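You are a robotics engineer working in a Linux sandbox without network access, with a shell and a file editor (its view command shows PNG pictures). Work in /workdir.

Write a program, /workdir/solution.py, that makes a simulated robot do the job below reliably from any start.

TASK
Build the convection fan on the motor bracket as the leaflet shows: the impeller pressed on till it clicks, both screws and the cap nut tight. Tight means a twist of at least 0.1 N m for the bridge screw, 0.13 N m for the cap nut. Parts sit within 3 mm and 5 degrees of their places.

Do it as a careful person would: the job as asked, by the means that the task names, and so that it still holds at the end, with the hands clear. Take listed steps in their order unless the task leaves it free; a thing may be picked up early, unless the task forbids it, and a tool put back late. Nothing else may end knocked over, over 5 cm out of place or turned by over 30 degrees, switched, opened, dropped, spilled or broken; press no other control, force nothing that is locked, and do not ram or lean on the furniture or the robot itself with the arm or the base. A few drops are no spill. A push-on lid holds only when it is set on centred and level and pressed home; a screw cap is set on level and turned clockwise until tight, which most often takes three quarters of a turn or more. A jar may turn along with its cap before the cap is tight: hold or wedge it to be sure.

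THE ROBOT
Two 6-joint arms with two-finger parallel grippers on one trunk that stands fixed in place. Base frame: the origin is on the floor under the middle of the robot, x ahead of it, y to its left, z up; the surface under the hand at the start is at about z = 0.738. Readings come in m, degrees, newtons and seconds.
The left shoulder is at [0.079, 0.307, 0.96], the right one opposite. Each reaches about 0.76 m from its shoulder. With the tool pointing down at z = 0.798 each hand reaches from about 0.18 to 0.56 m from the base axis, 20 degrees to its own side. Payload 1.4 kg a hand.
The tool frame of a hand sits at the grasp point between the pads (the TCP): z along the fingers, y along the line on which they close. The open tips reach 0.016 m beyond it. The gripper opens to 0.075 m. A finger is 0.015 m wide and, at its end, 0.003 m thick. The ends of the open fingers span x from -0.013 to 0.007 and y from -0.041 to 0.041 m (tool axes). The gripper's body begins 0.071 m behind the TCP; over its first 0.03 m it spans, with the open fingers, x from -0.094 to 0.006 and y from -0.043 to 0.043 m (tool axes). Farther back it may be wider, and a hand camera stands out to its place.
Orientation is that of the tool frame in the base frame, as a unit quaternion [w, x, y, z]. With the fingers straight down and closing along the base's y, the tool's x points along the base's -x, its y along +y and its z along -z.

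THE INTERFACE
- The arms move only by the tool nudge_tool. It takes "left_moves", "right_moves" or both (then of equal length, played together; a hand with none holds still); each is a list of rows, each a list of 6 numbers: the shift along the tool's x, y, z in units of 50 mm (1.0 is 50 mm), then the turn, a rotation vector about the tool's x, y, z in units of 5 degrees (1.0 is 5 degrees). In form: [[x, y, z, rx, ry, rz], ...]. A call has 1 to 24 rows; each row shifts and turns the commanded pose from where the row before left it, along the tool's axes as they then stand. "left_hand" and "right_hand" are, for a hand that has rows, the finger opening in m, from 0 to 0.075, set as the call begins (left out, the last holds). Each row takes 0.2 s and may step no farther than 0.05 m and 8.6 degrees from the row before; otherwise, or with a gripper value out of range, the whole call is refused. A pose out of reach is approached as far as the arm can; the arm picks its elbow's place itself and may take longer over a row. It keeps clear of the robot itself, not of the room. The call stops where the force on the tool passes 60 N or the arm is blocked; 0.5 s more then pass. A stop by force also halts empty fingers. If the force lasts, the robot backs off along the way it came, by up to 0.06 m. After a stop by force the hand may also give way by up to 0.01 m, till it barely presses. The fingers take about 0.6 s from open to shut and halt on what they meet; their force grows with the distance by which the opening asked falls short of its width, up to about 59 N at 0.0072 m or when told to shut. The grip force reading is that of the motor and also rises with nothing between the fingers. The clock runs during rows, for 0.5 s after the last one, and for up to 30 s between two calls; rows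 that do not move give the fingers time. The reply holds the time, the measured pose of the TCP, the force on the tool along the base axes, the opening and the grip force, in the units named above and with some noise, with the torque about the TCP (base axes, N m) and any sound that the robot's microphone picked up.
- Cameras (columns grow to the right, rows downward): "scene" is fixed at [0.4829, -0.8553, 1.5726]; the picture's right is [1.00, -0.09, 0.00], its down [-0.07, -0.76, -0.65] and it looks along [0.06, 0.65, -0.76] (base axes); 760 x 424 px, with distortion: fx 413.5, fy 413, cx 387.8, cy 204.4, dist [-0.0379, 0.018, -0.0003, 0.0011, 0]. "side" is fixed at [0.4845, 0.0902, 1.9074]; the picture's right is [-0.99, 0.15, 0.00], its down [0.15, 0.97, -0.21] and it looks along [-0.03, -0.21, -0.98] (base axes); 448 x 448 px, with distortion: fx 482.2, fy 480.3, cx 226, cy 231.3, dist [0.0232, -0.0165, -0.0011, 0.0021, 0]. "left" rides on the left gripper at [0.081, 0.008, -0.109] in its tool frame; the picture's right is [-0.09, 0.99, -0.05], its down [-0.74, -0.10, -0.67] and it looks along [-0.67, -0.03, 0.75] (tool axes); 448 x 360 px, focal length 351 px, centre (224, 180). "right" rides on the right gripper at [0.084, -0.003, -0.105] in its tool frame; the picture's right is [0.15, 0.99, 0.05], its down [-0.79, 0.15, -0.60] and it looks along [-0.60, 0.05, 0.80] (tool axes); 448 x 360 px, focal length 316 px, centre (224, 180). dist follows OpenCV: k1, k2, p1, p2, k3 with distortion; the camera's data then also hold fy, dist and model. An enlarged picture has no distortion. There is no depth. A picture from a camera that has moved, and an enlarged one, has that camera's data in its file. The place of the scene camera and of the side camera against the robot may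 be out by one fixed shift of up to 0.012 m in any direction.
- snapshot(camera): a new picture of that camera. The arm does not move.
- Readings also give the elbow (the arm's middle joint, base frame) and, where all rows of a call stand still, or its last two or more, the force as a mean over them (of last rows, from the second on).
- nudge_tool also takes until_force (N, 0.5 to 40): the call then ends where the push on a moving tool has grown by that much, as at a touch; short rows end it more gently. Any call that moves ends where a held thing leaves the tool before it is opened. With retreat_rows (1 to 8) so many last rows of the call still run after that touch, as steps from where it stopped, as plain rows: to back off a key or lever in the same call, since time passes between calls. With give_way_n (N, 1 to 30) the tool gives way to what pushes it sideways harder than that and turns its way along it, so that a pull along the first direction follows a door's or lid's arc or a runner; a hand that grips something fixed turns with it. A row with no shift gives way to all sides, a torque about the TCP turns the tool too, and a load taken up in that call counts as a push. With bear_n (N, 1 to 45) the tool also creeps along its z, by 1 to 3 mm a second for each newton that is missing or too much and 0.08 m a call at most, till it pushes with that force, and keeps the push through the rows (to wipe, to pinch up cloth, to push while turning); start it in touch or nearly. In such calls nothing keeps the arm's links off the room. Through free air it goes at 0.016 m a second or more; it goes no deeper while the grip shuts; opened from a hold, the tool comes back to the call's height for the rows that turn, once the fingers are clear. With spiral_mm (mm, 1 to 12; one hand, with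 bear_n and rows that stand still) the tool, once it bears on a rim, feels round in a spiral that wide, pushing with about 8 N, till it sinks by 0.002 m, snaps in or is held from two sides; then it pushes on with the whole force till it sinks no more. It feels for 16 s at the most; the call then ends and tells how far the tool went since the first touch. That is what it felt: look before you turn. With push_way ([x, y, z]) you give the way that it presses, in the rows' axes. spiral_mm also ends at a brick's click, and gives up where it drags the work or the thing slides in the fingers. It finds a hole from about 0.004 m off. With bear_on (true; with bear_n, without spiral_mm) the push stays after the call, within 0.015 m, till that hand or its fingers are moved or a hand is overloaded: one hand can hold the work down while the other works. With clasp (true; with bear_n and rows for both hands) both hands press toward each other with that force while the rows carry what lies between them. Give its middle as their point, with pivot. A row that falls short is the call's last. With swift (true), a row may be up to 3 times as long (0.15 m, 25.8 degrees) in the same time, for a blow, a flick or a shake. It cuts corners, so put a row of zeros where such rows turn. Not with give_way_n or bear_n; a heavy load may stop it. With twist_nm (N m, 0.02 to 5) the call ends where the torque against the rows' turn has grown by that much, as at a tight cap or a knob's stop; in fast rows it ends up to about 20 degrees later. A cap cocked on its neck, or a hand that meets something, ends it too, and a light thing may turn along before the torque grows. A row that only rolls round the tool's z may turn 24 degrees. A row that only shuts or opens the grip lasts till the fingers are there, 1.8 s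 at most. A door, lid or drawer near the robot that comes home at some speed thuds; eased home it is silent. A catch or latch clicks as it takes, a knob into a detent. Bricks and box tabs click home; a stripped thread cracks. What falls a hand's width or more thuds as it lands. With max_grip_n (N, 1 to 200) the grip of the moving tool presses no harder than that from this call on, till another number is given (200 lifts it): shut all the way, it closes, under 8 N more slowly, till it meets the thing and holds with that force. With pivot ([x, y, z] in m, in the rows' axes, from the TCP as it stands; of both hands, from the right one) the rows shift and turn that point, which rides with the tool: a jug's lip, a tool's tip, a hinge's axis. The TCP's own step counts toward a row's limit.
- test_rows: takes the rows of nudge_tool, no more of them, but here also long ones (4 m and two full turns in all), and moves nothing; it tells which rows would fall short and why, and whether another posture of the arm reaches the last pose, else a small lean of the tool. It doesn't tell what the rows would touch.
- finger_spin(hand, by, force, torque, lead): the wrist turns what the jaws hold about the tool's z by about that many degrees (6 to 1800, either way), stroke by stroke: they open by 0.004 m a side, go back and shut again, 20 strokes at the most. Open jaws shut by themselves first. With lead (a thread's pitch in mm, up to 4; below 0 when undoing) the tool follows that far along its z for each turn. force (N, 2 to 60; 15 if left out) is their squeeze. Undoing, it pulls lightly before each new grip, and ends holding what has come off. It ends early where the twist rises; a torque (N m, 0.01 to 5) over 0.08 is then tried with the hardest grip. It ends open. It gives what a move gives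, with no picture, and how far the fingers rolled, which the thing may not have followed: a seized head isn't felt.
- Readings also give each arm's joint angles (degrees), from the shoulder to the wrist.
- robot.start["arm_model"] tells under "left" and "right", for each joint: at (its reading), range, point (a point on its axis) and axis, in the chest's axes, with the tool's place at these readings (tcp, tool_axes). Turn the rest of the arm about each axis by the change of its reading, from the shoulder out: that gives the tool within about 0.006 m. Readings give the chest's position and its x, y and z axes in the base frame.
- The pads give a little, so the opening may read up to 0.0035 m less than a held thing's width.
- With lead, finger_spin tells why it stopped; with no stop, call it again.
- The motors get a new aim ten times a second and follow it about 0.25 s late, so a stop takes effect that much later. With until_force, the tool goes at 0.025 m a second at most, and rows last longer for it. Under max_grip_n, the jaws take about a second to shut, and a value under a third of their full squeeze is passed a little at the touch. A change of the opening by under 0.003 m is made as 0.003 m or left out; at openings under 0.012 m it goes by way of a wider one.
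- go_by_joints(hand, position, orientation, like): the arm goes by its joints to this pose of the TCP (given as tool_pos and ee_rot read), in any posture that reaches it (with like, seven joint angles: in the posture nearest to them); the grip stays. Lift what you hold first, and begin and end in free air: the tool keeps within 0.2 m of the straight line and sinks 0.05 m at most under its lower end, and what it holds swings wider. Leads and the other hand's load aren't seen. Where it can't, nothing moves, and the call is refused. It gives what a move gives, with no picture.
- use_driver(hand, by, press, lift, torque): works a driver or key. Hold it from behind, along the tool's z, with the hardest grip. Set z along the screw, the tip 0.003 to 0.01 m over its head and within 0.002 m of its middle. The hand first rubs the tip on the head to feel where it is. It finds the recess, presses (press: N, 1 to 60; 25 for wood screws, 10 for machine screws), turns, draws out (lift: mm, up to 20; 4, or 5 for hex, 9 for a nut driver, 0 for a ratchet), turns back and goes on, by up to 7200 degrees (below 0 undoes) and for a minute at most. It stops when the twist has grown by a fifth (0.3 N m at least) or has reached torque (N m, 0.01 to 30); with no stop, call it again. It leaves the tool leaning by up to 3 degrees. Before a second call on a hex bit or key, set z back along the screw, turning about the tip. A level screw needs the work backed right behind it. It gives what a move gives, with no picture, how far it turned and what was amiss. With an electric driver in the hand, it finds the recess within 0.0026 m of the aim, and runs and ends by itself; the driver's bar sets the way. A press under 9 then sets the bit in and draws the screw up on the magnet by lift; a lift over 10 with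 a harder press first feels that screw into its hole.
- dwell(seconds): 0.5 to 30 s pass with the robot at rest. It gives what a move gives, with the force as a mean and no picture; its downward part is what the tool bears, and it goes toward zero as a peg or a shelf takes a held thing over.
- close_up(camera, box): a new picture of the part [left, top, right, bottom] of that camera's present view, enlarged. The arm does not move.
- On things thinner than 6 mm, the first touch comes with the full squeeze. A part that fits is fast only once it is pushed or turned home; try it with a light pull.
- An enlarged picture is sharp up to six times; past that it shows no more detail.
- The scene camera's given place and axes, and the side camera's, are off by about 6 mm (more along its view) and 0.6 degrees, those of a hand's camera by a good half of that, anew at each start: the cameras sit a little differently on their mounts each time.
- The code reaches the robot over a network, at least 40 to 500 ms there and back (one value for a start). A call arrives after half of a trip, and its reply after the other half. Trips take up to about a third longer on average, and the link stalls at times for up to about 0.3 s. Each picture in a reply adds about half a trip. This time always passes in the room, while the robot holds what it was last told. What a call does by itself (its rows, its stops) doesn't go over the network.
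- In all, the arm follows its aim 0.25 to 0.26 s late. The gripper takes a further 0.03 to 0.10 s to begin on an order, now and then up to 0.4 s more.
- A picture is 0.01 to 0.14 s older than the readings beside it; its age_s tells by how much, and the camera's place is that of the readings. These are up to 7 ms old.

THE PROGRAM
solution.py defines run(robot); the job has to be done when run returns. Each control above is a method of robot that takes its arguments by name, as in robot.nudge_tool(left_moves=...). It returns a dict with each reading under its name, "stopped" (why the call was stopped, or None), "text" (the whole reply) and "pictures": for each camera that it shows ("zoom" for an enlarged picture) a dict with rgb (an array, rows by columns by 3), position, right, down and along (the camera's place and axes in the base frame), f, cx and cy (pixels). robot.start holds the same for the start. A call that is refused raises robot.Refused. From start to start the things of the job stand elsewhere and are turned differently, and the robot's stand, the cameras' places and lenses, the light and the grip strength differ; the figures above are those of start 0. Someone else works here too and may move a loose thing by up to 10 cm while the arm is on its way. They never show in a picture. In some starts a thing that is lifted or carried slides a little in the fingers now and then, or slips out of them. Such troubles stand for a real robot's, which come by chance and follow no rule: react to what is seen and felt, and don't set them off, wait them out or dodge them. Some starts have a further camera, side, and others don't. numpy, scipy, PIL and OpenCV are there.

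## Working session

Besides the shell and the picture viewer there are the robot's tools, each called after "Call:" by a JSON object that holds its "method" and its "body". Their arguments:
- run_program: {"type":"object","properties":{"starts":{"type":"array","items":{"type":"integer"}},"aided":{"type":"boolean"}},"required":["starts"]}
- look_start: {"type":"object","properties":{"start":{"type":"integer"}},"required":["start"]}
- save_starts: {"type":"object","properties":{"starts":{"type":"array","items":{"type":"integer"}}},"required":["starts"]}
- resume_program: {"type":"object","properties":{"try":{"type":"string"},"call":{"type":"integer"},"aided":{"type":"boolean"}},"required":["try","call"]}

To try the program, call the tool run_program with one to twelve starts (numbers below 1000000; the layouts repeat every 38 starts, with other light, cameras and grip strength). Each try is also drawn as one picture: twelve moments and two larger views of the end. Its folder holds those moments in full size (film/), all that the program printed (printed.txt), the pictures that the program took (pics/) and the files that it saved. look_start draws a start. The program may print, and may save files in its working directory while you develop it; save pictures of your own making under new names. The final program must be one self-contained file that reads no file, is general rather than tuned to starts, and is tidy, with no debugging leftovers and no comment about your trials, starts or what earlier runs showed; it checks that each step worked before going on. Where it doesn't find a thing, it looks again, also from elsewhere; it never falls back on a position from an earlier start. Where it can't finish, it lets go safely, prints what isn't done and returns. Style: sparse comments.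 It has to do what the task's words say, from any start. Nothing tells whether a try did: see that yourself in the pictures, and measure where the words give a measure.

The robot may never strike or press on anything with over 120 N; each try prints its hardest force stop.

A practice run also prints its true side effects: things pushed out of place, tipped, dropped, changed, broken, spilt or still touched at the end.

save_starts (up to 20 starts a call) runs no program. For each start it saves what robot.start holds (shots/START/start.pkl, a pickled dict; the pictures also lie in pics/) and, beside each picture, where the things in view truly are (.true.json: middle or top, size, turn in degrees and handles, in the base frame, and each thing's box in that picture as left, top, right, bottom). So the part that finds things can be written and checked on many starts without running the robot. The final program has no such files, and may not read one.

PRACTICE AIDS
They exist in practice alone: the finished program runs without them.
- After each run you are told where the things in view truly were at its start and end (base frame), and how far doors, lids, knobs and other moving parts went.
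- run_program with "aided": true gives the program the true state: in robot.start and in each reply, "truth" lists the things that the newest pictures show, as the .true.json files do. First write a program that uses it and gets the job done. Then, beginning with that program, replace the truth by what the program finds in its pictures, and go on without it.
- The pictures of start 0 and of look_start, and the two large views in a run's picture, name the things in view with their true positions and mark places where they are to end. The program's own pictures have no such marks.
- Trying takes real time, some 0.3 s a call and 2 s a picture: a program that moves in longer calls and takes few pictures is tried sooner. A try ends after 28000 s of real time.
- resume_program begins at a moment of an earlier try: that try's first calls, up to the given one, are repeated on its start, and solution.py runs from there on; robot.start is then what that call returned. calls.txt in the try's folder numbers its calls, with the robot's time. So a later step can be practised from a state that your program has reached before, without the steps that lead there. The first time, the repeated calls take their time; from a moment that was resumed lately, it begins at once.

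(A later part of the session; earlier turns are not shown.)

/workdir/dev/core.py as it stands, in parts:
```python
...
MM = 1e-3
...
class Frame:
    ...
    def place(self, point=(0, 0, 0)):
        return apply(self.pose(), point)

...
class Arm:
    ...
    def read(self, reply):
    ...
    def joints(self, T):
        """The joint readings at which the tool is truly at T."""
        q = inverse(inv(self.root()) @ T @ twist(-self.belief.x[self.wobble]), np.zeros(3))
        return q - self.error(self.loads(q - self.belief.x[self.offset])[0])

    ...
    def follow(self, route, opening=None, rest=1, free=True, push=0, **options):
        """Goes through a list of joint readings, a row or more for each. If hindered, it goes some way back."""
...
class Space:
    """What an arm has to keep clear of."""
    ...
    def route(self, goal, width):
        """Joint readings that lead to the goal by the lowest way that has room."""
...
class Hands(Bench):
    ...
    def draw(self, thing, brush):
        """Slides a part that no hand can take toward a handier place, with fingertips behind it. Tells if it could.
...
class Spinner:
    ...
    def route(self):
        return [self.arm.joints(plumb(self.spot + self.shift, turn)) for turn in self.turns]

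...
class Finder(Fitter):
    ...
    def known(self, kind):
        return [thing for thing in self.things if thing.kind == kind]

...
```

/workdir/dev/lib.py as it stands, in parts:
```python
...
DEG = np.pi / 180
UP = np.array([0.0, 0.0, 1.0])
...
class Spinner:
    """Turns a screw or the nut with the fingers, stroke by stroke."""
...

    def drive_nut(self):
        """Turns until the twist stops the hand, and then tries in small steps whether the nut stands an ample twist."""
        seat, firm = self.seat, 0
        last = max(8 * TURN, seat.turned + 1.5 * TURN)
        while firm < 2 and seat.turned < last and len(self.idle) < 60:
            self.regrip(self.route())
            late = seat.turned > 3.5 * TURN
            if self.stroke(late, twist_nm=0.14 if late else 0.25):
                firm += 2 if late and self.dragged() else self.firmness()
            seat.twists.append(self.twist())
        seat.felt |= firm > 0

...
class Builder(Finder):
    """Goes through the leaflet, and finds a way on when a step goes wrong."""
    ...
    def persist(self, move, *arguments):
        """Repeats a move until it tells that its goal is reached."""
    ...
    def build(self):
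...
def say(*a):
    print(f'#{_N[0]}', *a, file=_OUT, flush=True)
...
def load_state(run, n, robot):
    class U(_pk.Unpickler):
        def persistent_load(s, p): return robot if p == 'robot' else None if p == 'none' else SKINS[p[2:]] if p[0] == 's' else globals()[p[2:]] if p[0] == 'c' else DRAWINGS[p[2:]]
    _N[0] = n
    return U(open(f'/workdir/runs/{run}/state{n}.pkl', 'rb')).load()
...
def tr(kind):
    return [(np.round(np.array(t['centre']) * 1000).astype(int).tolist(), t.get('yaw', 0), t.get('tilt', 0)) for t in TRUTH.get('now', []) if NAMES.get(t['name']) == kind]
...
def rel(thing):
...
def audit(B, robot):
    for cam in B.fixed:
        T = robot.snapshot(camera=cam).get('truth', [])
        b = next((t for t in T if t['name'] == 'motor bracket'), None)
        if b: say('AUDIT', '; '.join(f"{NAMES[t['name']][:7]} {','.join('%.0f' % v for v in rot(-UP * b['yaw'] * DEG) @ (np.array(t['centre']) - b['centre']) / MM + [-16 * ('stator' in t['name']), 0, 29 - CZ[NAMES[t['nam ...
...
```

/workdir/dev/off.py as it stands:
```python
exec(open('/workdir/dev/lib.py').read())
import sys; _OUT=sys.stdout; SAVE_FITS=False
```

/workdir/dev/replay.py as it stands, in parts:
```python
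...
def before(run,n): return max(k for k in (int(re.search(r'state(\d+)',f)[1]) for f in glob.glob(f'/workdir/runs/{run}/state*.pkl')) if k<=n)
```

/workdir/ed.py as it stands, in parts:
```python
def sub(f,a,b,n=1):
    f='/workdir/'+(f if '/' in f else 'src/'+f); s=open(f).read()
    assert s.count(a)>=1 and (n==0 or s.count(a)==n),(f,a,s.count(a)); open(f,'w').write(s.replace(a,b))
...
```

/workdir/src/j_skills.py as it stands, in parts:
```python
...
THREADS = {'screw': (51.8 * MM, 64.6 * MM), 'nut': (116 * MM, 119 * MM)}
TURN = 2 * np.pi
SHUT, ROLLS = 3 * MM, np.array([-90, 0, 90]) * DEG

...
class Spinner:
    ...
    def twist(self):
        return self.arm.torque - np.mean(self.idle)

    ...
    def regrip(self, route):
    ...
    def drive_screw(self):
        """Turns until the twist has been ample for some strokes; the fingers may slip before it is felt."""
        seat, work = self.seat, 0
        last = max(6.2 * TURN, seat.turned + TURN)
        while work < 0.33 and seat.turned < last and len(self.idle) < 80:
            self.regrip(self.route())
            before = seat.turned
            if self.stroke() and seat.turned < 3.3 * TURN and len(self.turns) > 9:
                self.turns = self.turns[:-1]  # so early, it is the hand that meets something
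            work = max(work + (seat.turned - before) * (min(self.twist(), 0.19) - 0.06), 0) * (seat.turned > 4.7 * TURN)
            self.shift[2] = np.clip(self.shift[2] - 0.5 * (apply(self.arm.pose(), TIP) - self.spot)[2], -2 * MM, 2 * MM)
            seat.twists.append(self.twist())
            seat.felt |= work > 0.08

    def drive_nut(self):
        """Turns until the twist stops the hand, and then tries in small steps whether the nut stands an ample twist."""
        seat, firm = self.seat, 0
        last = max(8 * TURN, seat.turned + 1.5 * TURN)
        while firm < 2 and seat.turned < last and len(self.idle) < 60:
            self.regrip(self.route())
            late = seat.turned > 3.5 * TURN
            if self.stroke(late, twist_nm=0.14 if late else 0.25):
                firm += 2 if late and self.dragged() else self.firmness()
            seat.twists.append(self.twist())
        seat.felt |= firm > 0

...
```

```bash
cd /workdir && grep DRAW runs/04[2-9]*/log.txt runs/05*/log.txt | grep -v -E "start(28|66)" | cut -c6-170
```

```text
042_start24/log.txt:#158 DRAW screw left [30. 50. 60.] [15.58  9.   -8.  ] [-40.13 -23.17   0.  ] 6.382941299839995 [([464, 86, 749], 76.0, 76), ([690, 289, 749], 60
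044_start41/log.txt:#1190 DRAW stator left [-60.   8. -60.] [29.52 51.12 -8.  ] [-19.49 -33.76   0.  ] -1.3565411530169245 [([528, 242, 757], 87.0, 162)]
044_start44/log.txt:#1020 DRAW screw right [  0.  60. -60.] [-0.  0.  0.] [-33.81   9.06   0.  ] 16.358788907924342 [([412, -71, 789], -174.0, 0)]
044_start44/log.txt:#2196 DRAW screw right [  0.  60. -60.] [-0.  0.  0.] [-33.81   9.06   0.  ] 16.31052108000713 [([412, -71, 789], -174.0, 0)]
044_start54/log.txt:#313 DRAW collar right [-10.  60.  60.] [19.82 11.45 -8.  ] [-43.41 -25.06   0.  ] 7.163850782290698 [([716, -19, 737], 136.0, 0)]
044_start62/log.txt:#167 DRAW screw left [30. 39. 90.] [-0. -0.  0.] [-30.31 -17.5    0.  ] 12.247777405141246 [([459, 86, 749], 62.0, 76), ([689, 299, 749], 60.0, 7
044_start62/log.txt:#207 DRAW screw left [40. 50. 60.] [-0. -0.  0.] [-24.75 -24.75   0.  ] 13.966880378264328 [([459, 86, 749], 62.0, 76), ([689, 300, 749], 58.0, 7
044_start62/log.txt:#217 DRAW screw left [30. 50. 60.] [-0. -0.  0.] [-30.31 -17.5    0.  ] 11.690908372103165 [([459, 86, 749], 62.0, 76), ([689, 300, 749], 57.0, 7
044_start62/log.txt:#261 DRAW screw left [40. 50. 60.] [-0. -0.  0.] [-24.75 -24.75   0.  ] 14.485161311963731 [([459, 86, 749], 62.0, 76), ([688, 300, 749], 35.0, 7
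044_start62/log.txt:#277 DRAW screw left [30. 39. 90.] [-0. -0.  0.] [-30.31 -17.5    0.  ] 10.827503452616007 [([459, 86, 749], 62.0, 76), ([688, 301, 749], 32.0, 7
044_start62/log.txt:#308 DRAW screw left [30. 39. 90.] [-0. -0.  0.] [-30.31 -17.5    0.  ] 11.548422007304131 [([459, 86, 749], 62.0, 76), ([684, 300, 749], 21.0, 7
044_start62/log.txt:#339 DRAW screw left [40. 50. 60.] [-0. -0.  0.] [-24.75 -24.75   0.  ] 14.281503834910762 [([459, 86, 749], 62.0, 76), ([683, 301, 749], 21.0, 7
044_start62/log.txt:#377 DRAW screw left [40. 50. 60.] [-0. -0.  0.] [-17.5  -30.31   0.  ] 19.00842913238914 [([459, 86, 749], 62.0, 76), ([685, 302, 749], 15.0, 76
044_start62/log.txt:#389 DRAW screw left [30. 39. 90.] [-0. -0.  0.] [-30.31 -17.5    0.  ] 11.230724768997597 [([459, 86, 749], 62.0, 76), ([685, 302, 749], 15.0, 7
045_start62/log.txt:#165 DRAW screw left [30. 50. 60.] [-14.79  -9.14  -8.  ] [44.76 11.99  0.  ] 22.238885501358254 [([459, 86, 749], 62.0, 76), ([689, 299, 749], 6
046_start62/log.txt:#165 DRAW screw left [30. 45. 60.] [12.66 12.66 -8.  ] [-31.82 -31.82   0.  ] 11.078110702602615 [([459, 86, 749], 62.0, 76), ([689, 299, 749], 6
046_start62/log.txt:#184 DRAW screw left [20. 45. 60.] [16.59  4.44 -8.  ] [-43.47 -11.65   0.  ] 9.233715014540625 [([459, 86, 749], 62.0, 76), ([671, 272, 749], 11
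048_start60/log.txt:#282 DRAW long spacer left [  0.  24. -30.] [ 7.04 12.2  -8.  ] [-20.56 -35.61   0.  ] 2.5231211072277815 [([342, 141, 756], -148.0, 0), ([373, -
048_start60/log.txt:#298 DRAW long spacer left [-10.   8. -30.] [11.66  0.   -8.  ] [-38.98  -0.     0.  ] 4.748140269784283 [([342, 141, 756], -148.0, 0), ([373, -4
049_start67/log.txt:#1176 DRAW nut right [  0.  45. -30.] [22.18 -5.94 -8.  ] [-43.47  11.65   0.  ] 7.538304237912124 [([282, -117, 756], -91.0, 0)]
049_start67/log.txt:#1400 DRAW nut left [-50.   0. -60.] [ -3.77 -14.06  -8.  ] [ 9.84 36.71  0.  ] 2.304778715383999 [([282, -117, 756], -91.0, 0)]
050_start92/log.txt:#174 DRAW collar right [-10.  60.  60.] [22.24  5.96 -8.  ] [-48.42 -12.97   0.  ] 13.220916970012695 [([716, -19, 737], 136.0, 0)]
```

```bash
cd /workdir && cat > /tmp/t4.py <<'E'
exec(open('/workdir/dev/replay.py').read())
import time
class Stop(Exception): pass
cases=[('046_start62',165,'screw',(689,299)),('046_start62',184,'screw',(671,272)),('042_start24',158,'screw',(690,289)),('044_start54',313,'collar',(716,-19)),('050_start92',174,'collar',(716,-19)),('048_start60',282,'long spacer',(342,141)),('049_start67',1176,'nut',(282,-117)),('049_start67',1400,'nut',(282,-117)),('043_start28',172,'screw',(764,228)),('044_start66',148,'screw',(764,228)),('044_start66',216,'screw',(727,219)),('044_start66',232,'screw',(714,242))]
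for run,n,kind,xy in cases[int(sys.argv[1])::2]:
    m=before(run,n); B=load_state(run,m,None)
    th=min(B.known(kind),key=lambda t:norm(t.place()[:2]/MM-xy))
    def travel(arm,T,opening=None):
        try: r=Space(B,arm).route(arm.joints(T),0.003); print('  route',len(r),end='')
        except Blocked as e: print('  BLOCKED',end='')
        raise Stop
    B.travel=travel; t=time.time(); print(run,n,m,th.place()[:2]/MM,end=' ')
    for b in (0,.04,.06):
        try: print('brush',b,B.draw(th,b),end=' ')
        except Stop: break
    print('   %.0f s'%(time.time()-t))
E
for k in 0 1; do OMP_NUM_THREADS=1 python3 /tmp/t4.py $k > /tmp/o$k.txt 2>&1 & done; wait; cat /tmp/o0.txt /tmp/o1.txt | cut -c1-220
```

```text
046_start62 165 165 [687.57 293.33] #165 DRAW screw left [30. 45. 75.] 38.0 [16.88  3.97 -8.  ] [-38.97 -22.5    0.  ] 20.11220708916177 []
  route 25   7 s
042_start24 158 158 [692.68 280.77] #158 DRAW screw left [30. 50. 60.] 36.0 [15.58  9.   -8.  ] [-40.13 -23.17   0.  ] 12.172100219729364 []
  route 23   6 s
050_start92 174 172 [720.01 -18.4 ] #172 DRAW collar right [ 10.  62. -60.] 62.0 [20.78 12.   -8.  ] [-44.31 -25.58   0.  ] 26.72951193393399 []
  route 33   4 s
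049_start67 1176 1176 [ 324.38 -101.25] #1176 DRAW nut right [10. 39.  0.] 39.0 [-15.2   16.32  -8.  ] [ 21.83 -37.82   0.  ] 9.072461130248882 []
  route 20   18 s
043_start28 172 172 [757.92 224.74] #172 DRAW screw left [-20.  59.  60.] 45.00000000000001 [22.34  0.   -8.  ] [-49.65  -0.     0.  ] 24.99237597959303 []
  route 22   6 s
044_start66 216 216 [737.05 215.17] #216 DRAW screw left [ 10.  50. -30.] 42.99999999999999 [16.29 -9.4  -8.  ] [-40.13  23.17   0.  ] 21.7107764529552 []
  route 53   5 s
046_start62 184 184 [677.1 269.8] #184 DRAW screw left [20. 39. 60.] 24.999999999999996 [16.17  0.   -8.  ] [-43.67  -0.     0.  ] 9.492516950888641 []
  route 5   7 s
044_start54 313 310 [717.95 -18.57] #310 DRAW collar right [ 10.  62. -60.] 62.0 [20.73 11.97 -8.  ] [-44.31 -25.58   0.  ] 26.527936398213125 []
  route 33   5 s
048_start60 282 282 [342.78  32.77] #282 DRAW long spacer left [  0.  24. -15.] 24.0 [ 9.6  11.32 -8.  ] [-35.61 -20.56   0.  ] 7.14208642455416 []
  route 20   17 s
049_start67 1400 1176 [ 324.38 -101.25] #1176 DRAW nut right [10. 39.  0.] 39.0 [-15.2   16.32  -8.  ] [ 21.83 -37.82   0.  ] 9.072461130248882 []
  route 20   18 s
044_start66 148 145 [762.47 216.97] #145 DRAW screw left [-20.  59.  60.] 45.00000000000001 [19.91 -5.33 -8.  ] [-47.96  12.85   0.  ] 27.895089454972194 []
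  route 22   5 s
044_start66 232 232 [720.29 236.43] #232 DRAW screw left [ 20.  50. -30.] 42.99999999999999 [17.95 -4.81 -8.  ] [-44.76  11.99   0.  ] 15.235249700982127 []
  route 5   6 s
```

```bash
cd /workdir && cat > /tmp/e3.py <<'E'
exec(open('/workdir/ed.py').read())
sub('j_skills.py','''            seat.felt |= work > 0.08
''','''            seat.felt |= work > 0.08
        for _ in range(2):
            if max(seat.twists[-3:]) < AMPLE + 0.03 and seat.turned > 4.7 * TURN and AMPLE not in seat.twists:
                self.prove()

    def prove(self):
        """Fingers that slip let the twist off before it can be read; a stroke that it stops shows it all the same."""
        self.regrip(self.route())
        if not self.arm.follow(self.route(), rest=0, free=False, twist_nm=AMPLE):
            self.seat.twists.append(AMPLE)
            self.seat.felt = True
        say('PROVE', self.seat.twists[-1] == AMPLE, self.twist(), rel(self.seat.part), tr('bracket'))
''')
sub('j_skills.py','''TURN = 2 * np.pi
''','''TURN, AMPLE = 2 * np.pi, 0.12
''')
E
python3 /tmp/e3.py && grep -n "AMPLE" src/*.py
```

```text
src/j_skills.py:6:TURN, AMPLE = 2 * np.pi, 0.12
src/j_skills.py:376:            if max(seat.twists[-3:]) < AMPLE + 0.03 and seat.turned > 4.7 * TURN and AMPLE not in seat.twists:
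src/j_skills.py:382:        if not self.arm.follow(self.route(), rest=0, free=False, twist_nm=AMPLE):
src/j_skills.py:383:            self.seat.twists.append(AMPLE)
src/j_skills.py:385:        say('PROVE', self.seat.twists[-1] == AMPLE, self.twist(), rel(self.seat.part), tr('bracket'))
```

```bash
cd /workdir && cat > /tmp/e4.py <<'E'
exec(open('/workdir/ed.py').read())
s=open('/workdir/src/j_skills.py').read()
a=s[s.index("        for _ in range(2):\n            if max(seat.twists"):s.index("    def drive_nut(self):")]
sub('j_skills.py',a,'''        if max(seat.twists[-3:]) < 0.15 and seat.turned > 4.7 * TURN and any(self.stalls(0.12) for _ in range(2)):
            seat.twists.append(0.12)
            seat.felt = True

    def stalls(self, twist):
        """Whether a stroke meets this twist on its way; fingers that slip let it off before it can be read."""
        self.regrip(self.route())
        return not self.arm.follow(self.route(), rest=0, free=False, twist_nm=twist)

''')
sub('j_skills.py','''TURN, AMPLE = 2 * np.pi, 0.12
''','''TURN = 2 * np.pi
''')
E
python3 /tmp/e4.py && cat > dev/half.py <<'E'
LIMIT = 5000
_stalls, _drive = Spinner.stalls, Spinner.drive_screw
def stalls(self, twist):
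    q = self.arm.q[5]; r = _stalls(self, twist); self.proved = True
    say('STALLS', r, (self.arm.q[5] - self.route()[0][5]) / DEG, self.twist(), rel(self.seat.part), tr('bracket')); return r
def drive(self):
    _drive(self)
    if not hasattr(self, 'proved') and self.seat.felt: self.stalls(0.12)
Spinner.stalls, Spinner.drive_screw = stalls, drive
def main(robot):
    global KEEP
    KEEP = False
    B = Builder(robot)
    fill = B.fill
    class Enough(Exception): pass
    _fill = Builder.fill
    def fill(self, seat):
        if seat.kind == 'disc': raise Enough
        return _fill(self, seat)
    Builder.fill = fill
    try: B.build(); say('DONE')
    except Enough: say('DONE half')
    except (Trouble, robot.Refused) as e: say('GAVE UP', e, _tb.format_exc()); print('GAVE UP', e)
    B.persist(B.finish)
    audit(B, robot)
E
./build.sh dev/half.py && cp -r src src_054 && cp dev/lib.py dev/lib054.py
```

```text
(no output)
```

Call:
{"method": "run_program", "body": {"starts": [104,142,180,107,130,138], "aided": true}}

```text
start 104: the simulator could not run this start; take another

start 142: the simulator could not run this start; take another

start 180: the simulator could not run this start; take another

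start 107: the simulator could not run this start; take another

start 130: the simulator could not run this start; take another

start 138: the program ran to its end; ended at 844 s after 358 calls; force stops 0; side effects: none; picture: runs/055_start138/film.png
truly, at the start (base frame, m): motor bracket middle [0.658, 0.049, 0.774], turned -66.0 degrees; long spacer middle [0.661, -0.078, 0.753], turned -179.0 degrees; short spacer middle [0.417, 0.201, 0.751], turned 79.0 degrees; long spacer middle [0.562, 0.3, 0.753], turned 79.0 degrees; short spacer middle [0.694, -0.331, 0.751], turned 94.0 degrees; motor rotor middle [0.419, 0.04, 0.805], turned 137.0 degrees; motor stator middle [0.571, 0.201, 0.76], turned -69.0 degrees; thrust bush middle [0.546, 0.032, 0.751], turned -91.0 degrees; bearing bridge middle [0.501, 0.032, 0.75], turned -50.0 degrees; cooling disc middle [0.455, -0.024, 0.751], turned -2.0 degrees; shaft collar middle [0.53, 0.382, 0.751], turned 129.0 degrees; fiber washer middle [0.497, 0.141, 0.761], turned -126.0 degrees; bridge screw middle [0.46, 0.093, 0.749], turned 75.0 degrees; bridge screw middle [0.69, 0.298, 0.749], turned 145.0 degrees; fan impeller middle [0.556, -0.213, 0.754], turned -36.0 degrees; cap nut middle [0.584, -0.373, 0.754], turned 122.0 degrees
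truly, at the end (base frame, m): motor bracket middle [0.406, 0.209, 0.774], turned -95.0 degrees; long spacer middle [0.661, -0.078, 0.753], turned -179.0 degrees; short spacer middle [0.372, 0.343, 0.751], turned 90.0 degrees; long spacer middle [0.562, 0.3, 0.753], turned 79.0 degrees; short spacer middle [0.694, -0.331, 0.751], turned 94.0 degrees; motor rotor middle [0.419, 0.04, 0.805], turned 137.0 degrees; motor stator middle [0.571, 0.201, 0.76], turned -69.0 degrees; thrust bush middle [0.546, 0.032, 0.751], turned -91.0 degrees; bearing bridge middle [0.501, 0.032, 0.75], turned -50.0 degrees; cooling disc middle [0.455, -0.024, 0.751], turned -2.0 degrees; shaft collar middle [0.53, 0.382, 0.751], turned 129.0 degrees; fiber washer middle [0.497, 0.141, 0.761], turned -126.0 degrees; bridge screw middle [0.46, 0.093, 0.749], turned 75.0 degrees; bridge screw middle [0.656, 0.292, 0.749], turned 137.0 degrees; fan impeller middle [0.556, -0.213, 0.754], turned -36.0 degrees; cap nut middle [0.584, -0.373, 0.754], turned 122.0 degrees
Trying again: the screw is not where it should be.
Trying again: the screw is not where it should be.
Trying again: the screw is not where it should be.
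Trying again: the screw is not where it should be.
Trying again: the screw is not where it should be.
Trying again: the screw is not where it should be.
Trying again: the screw is not where it should be.
Trying again: the screw is not where it should be.
GAVE UP the screw is not where it should be
```

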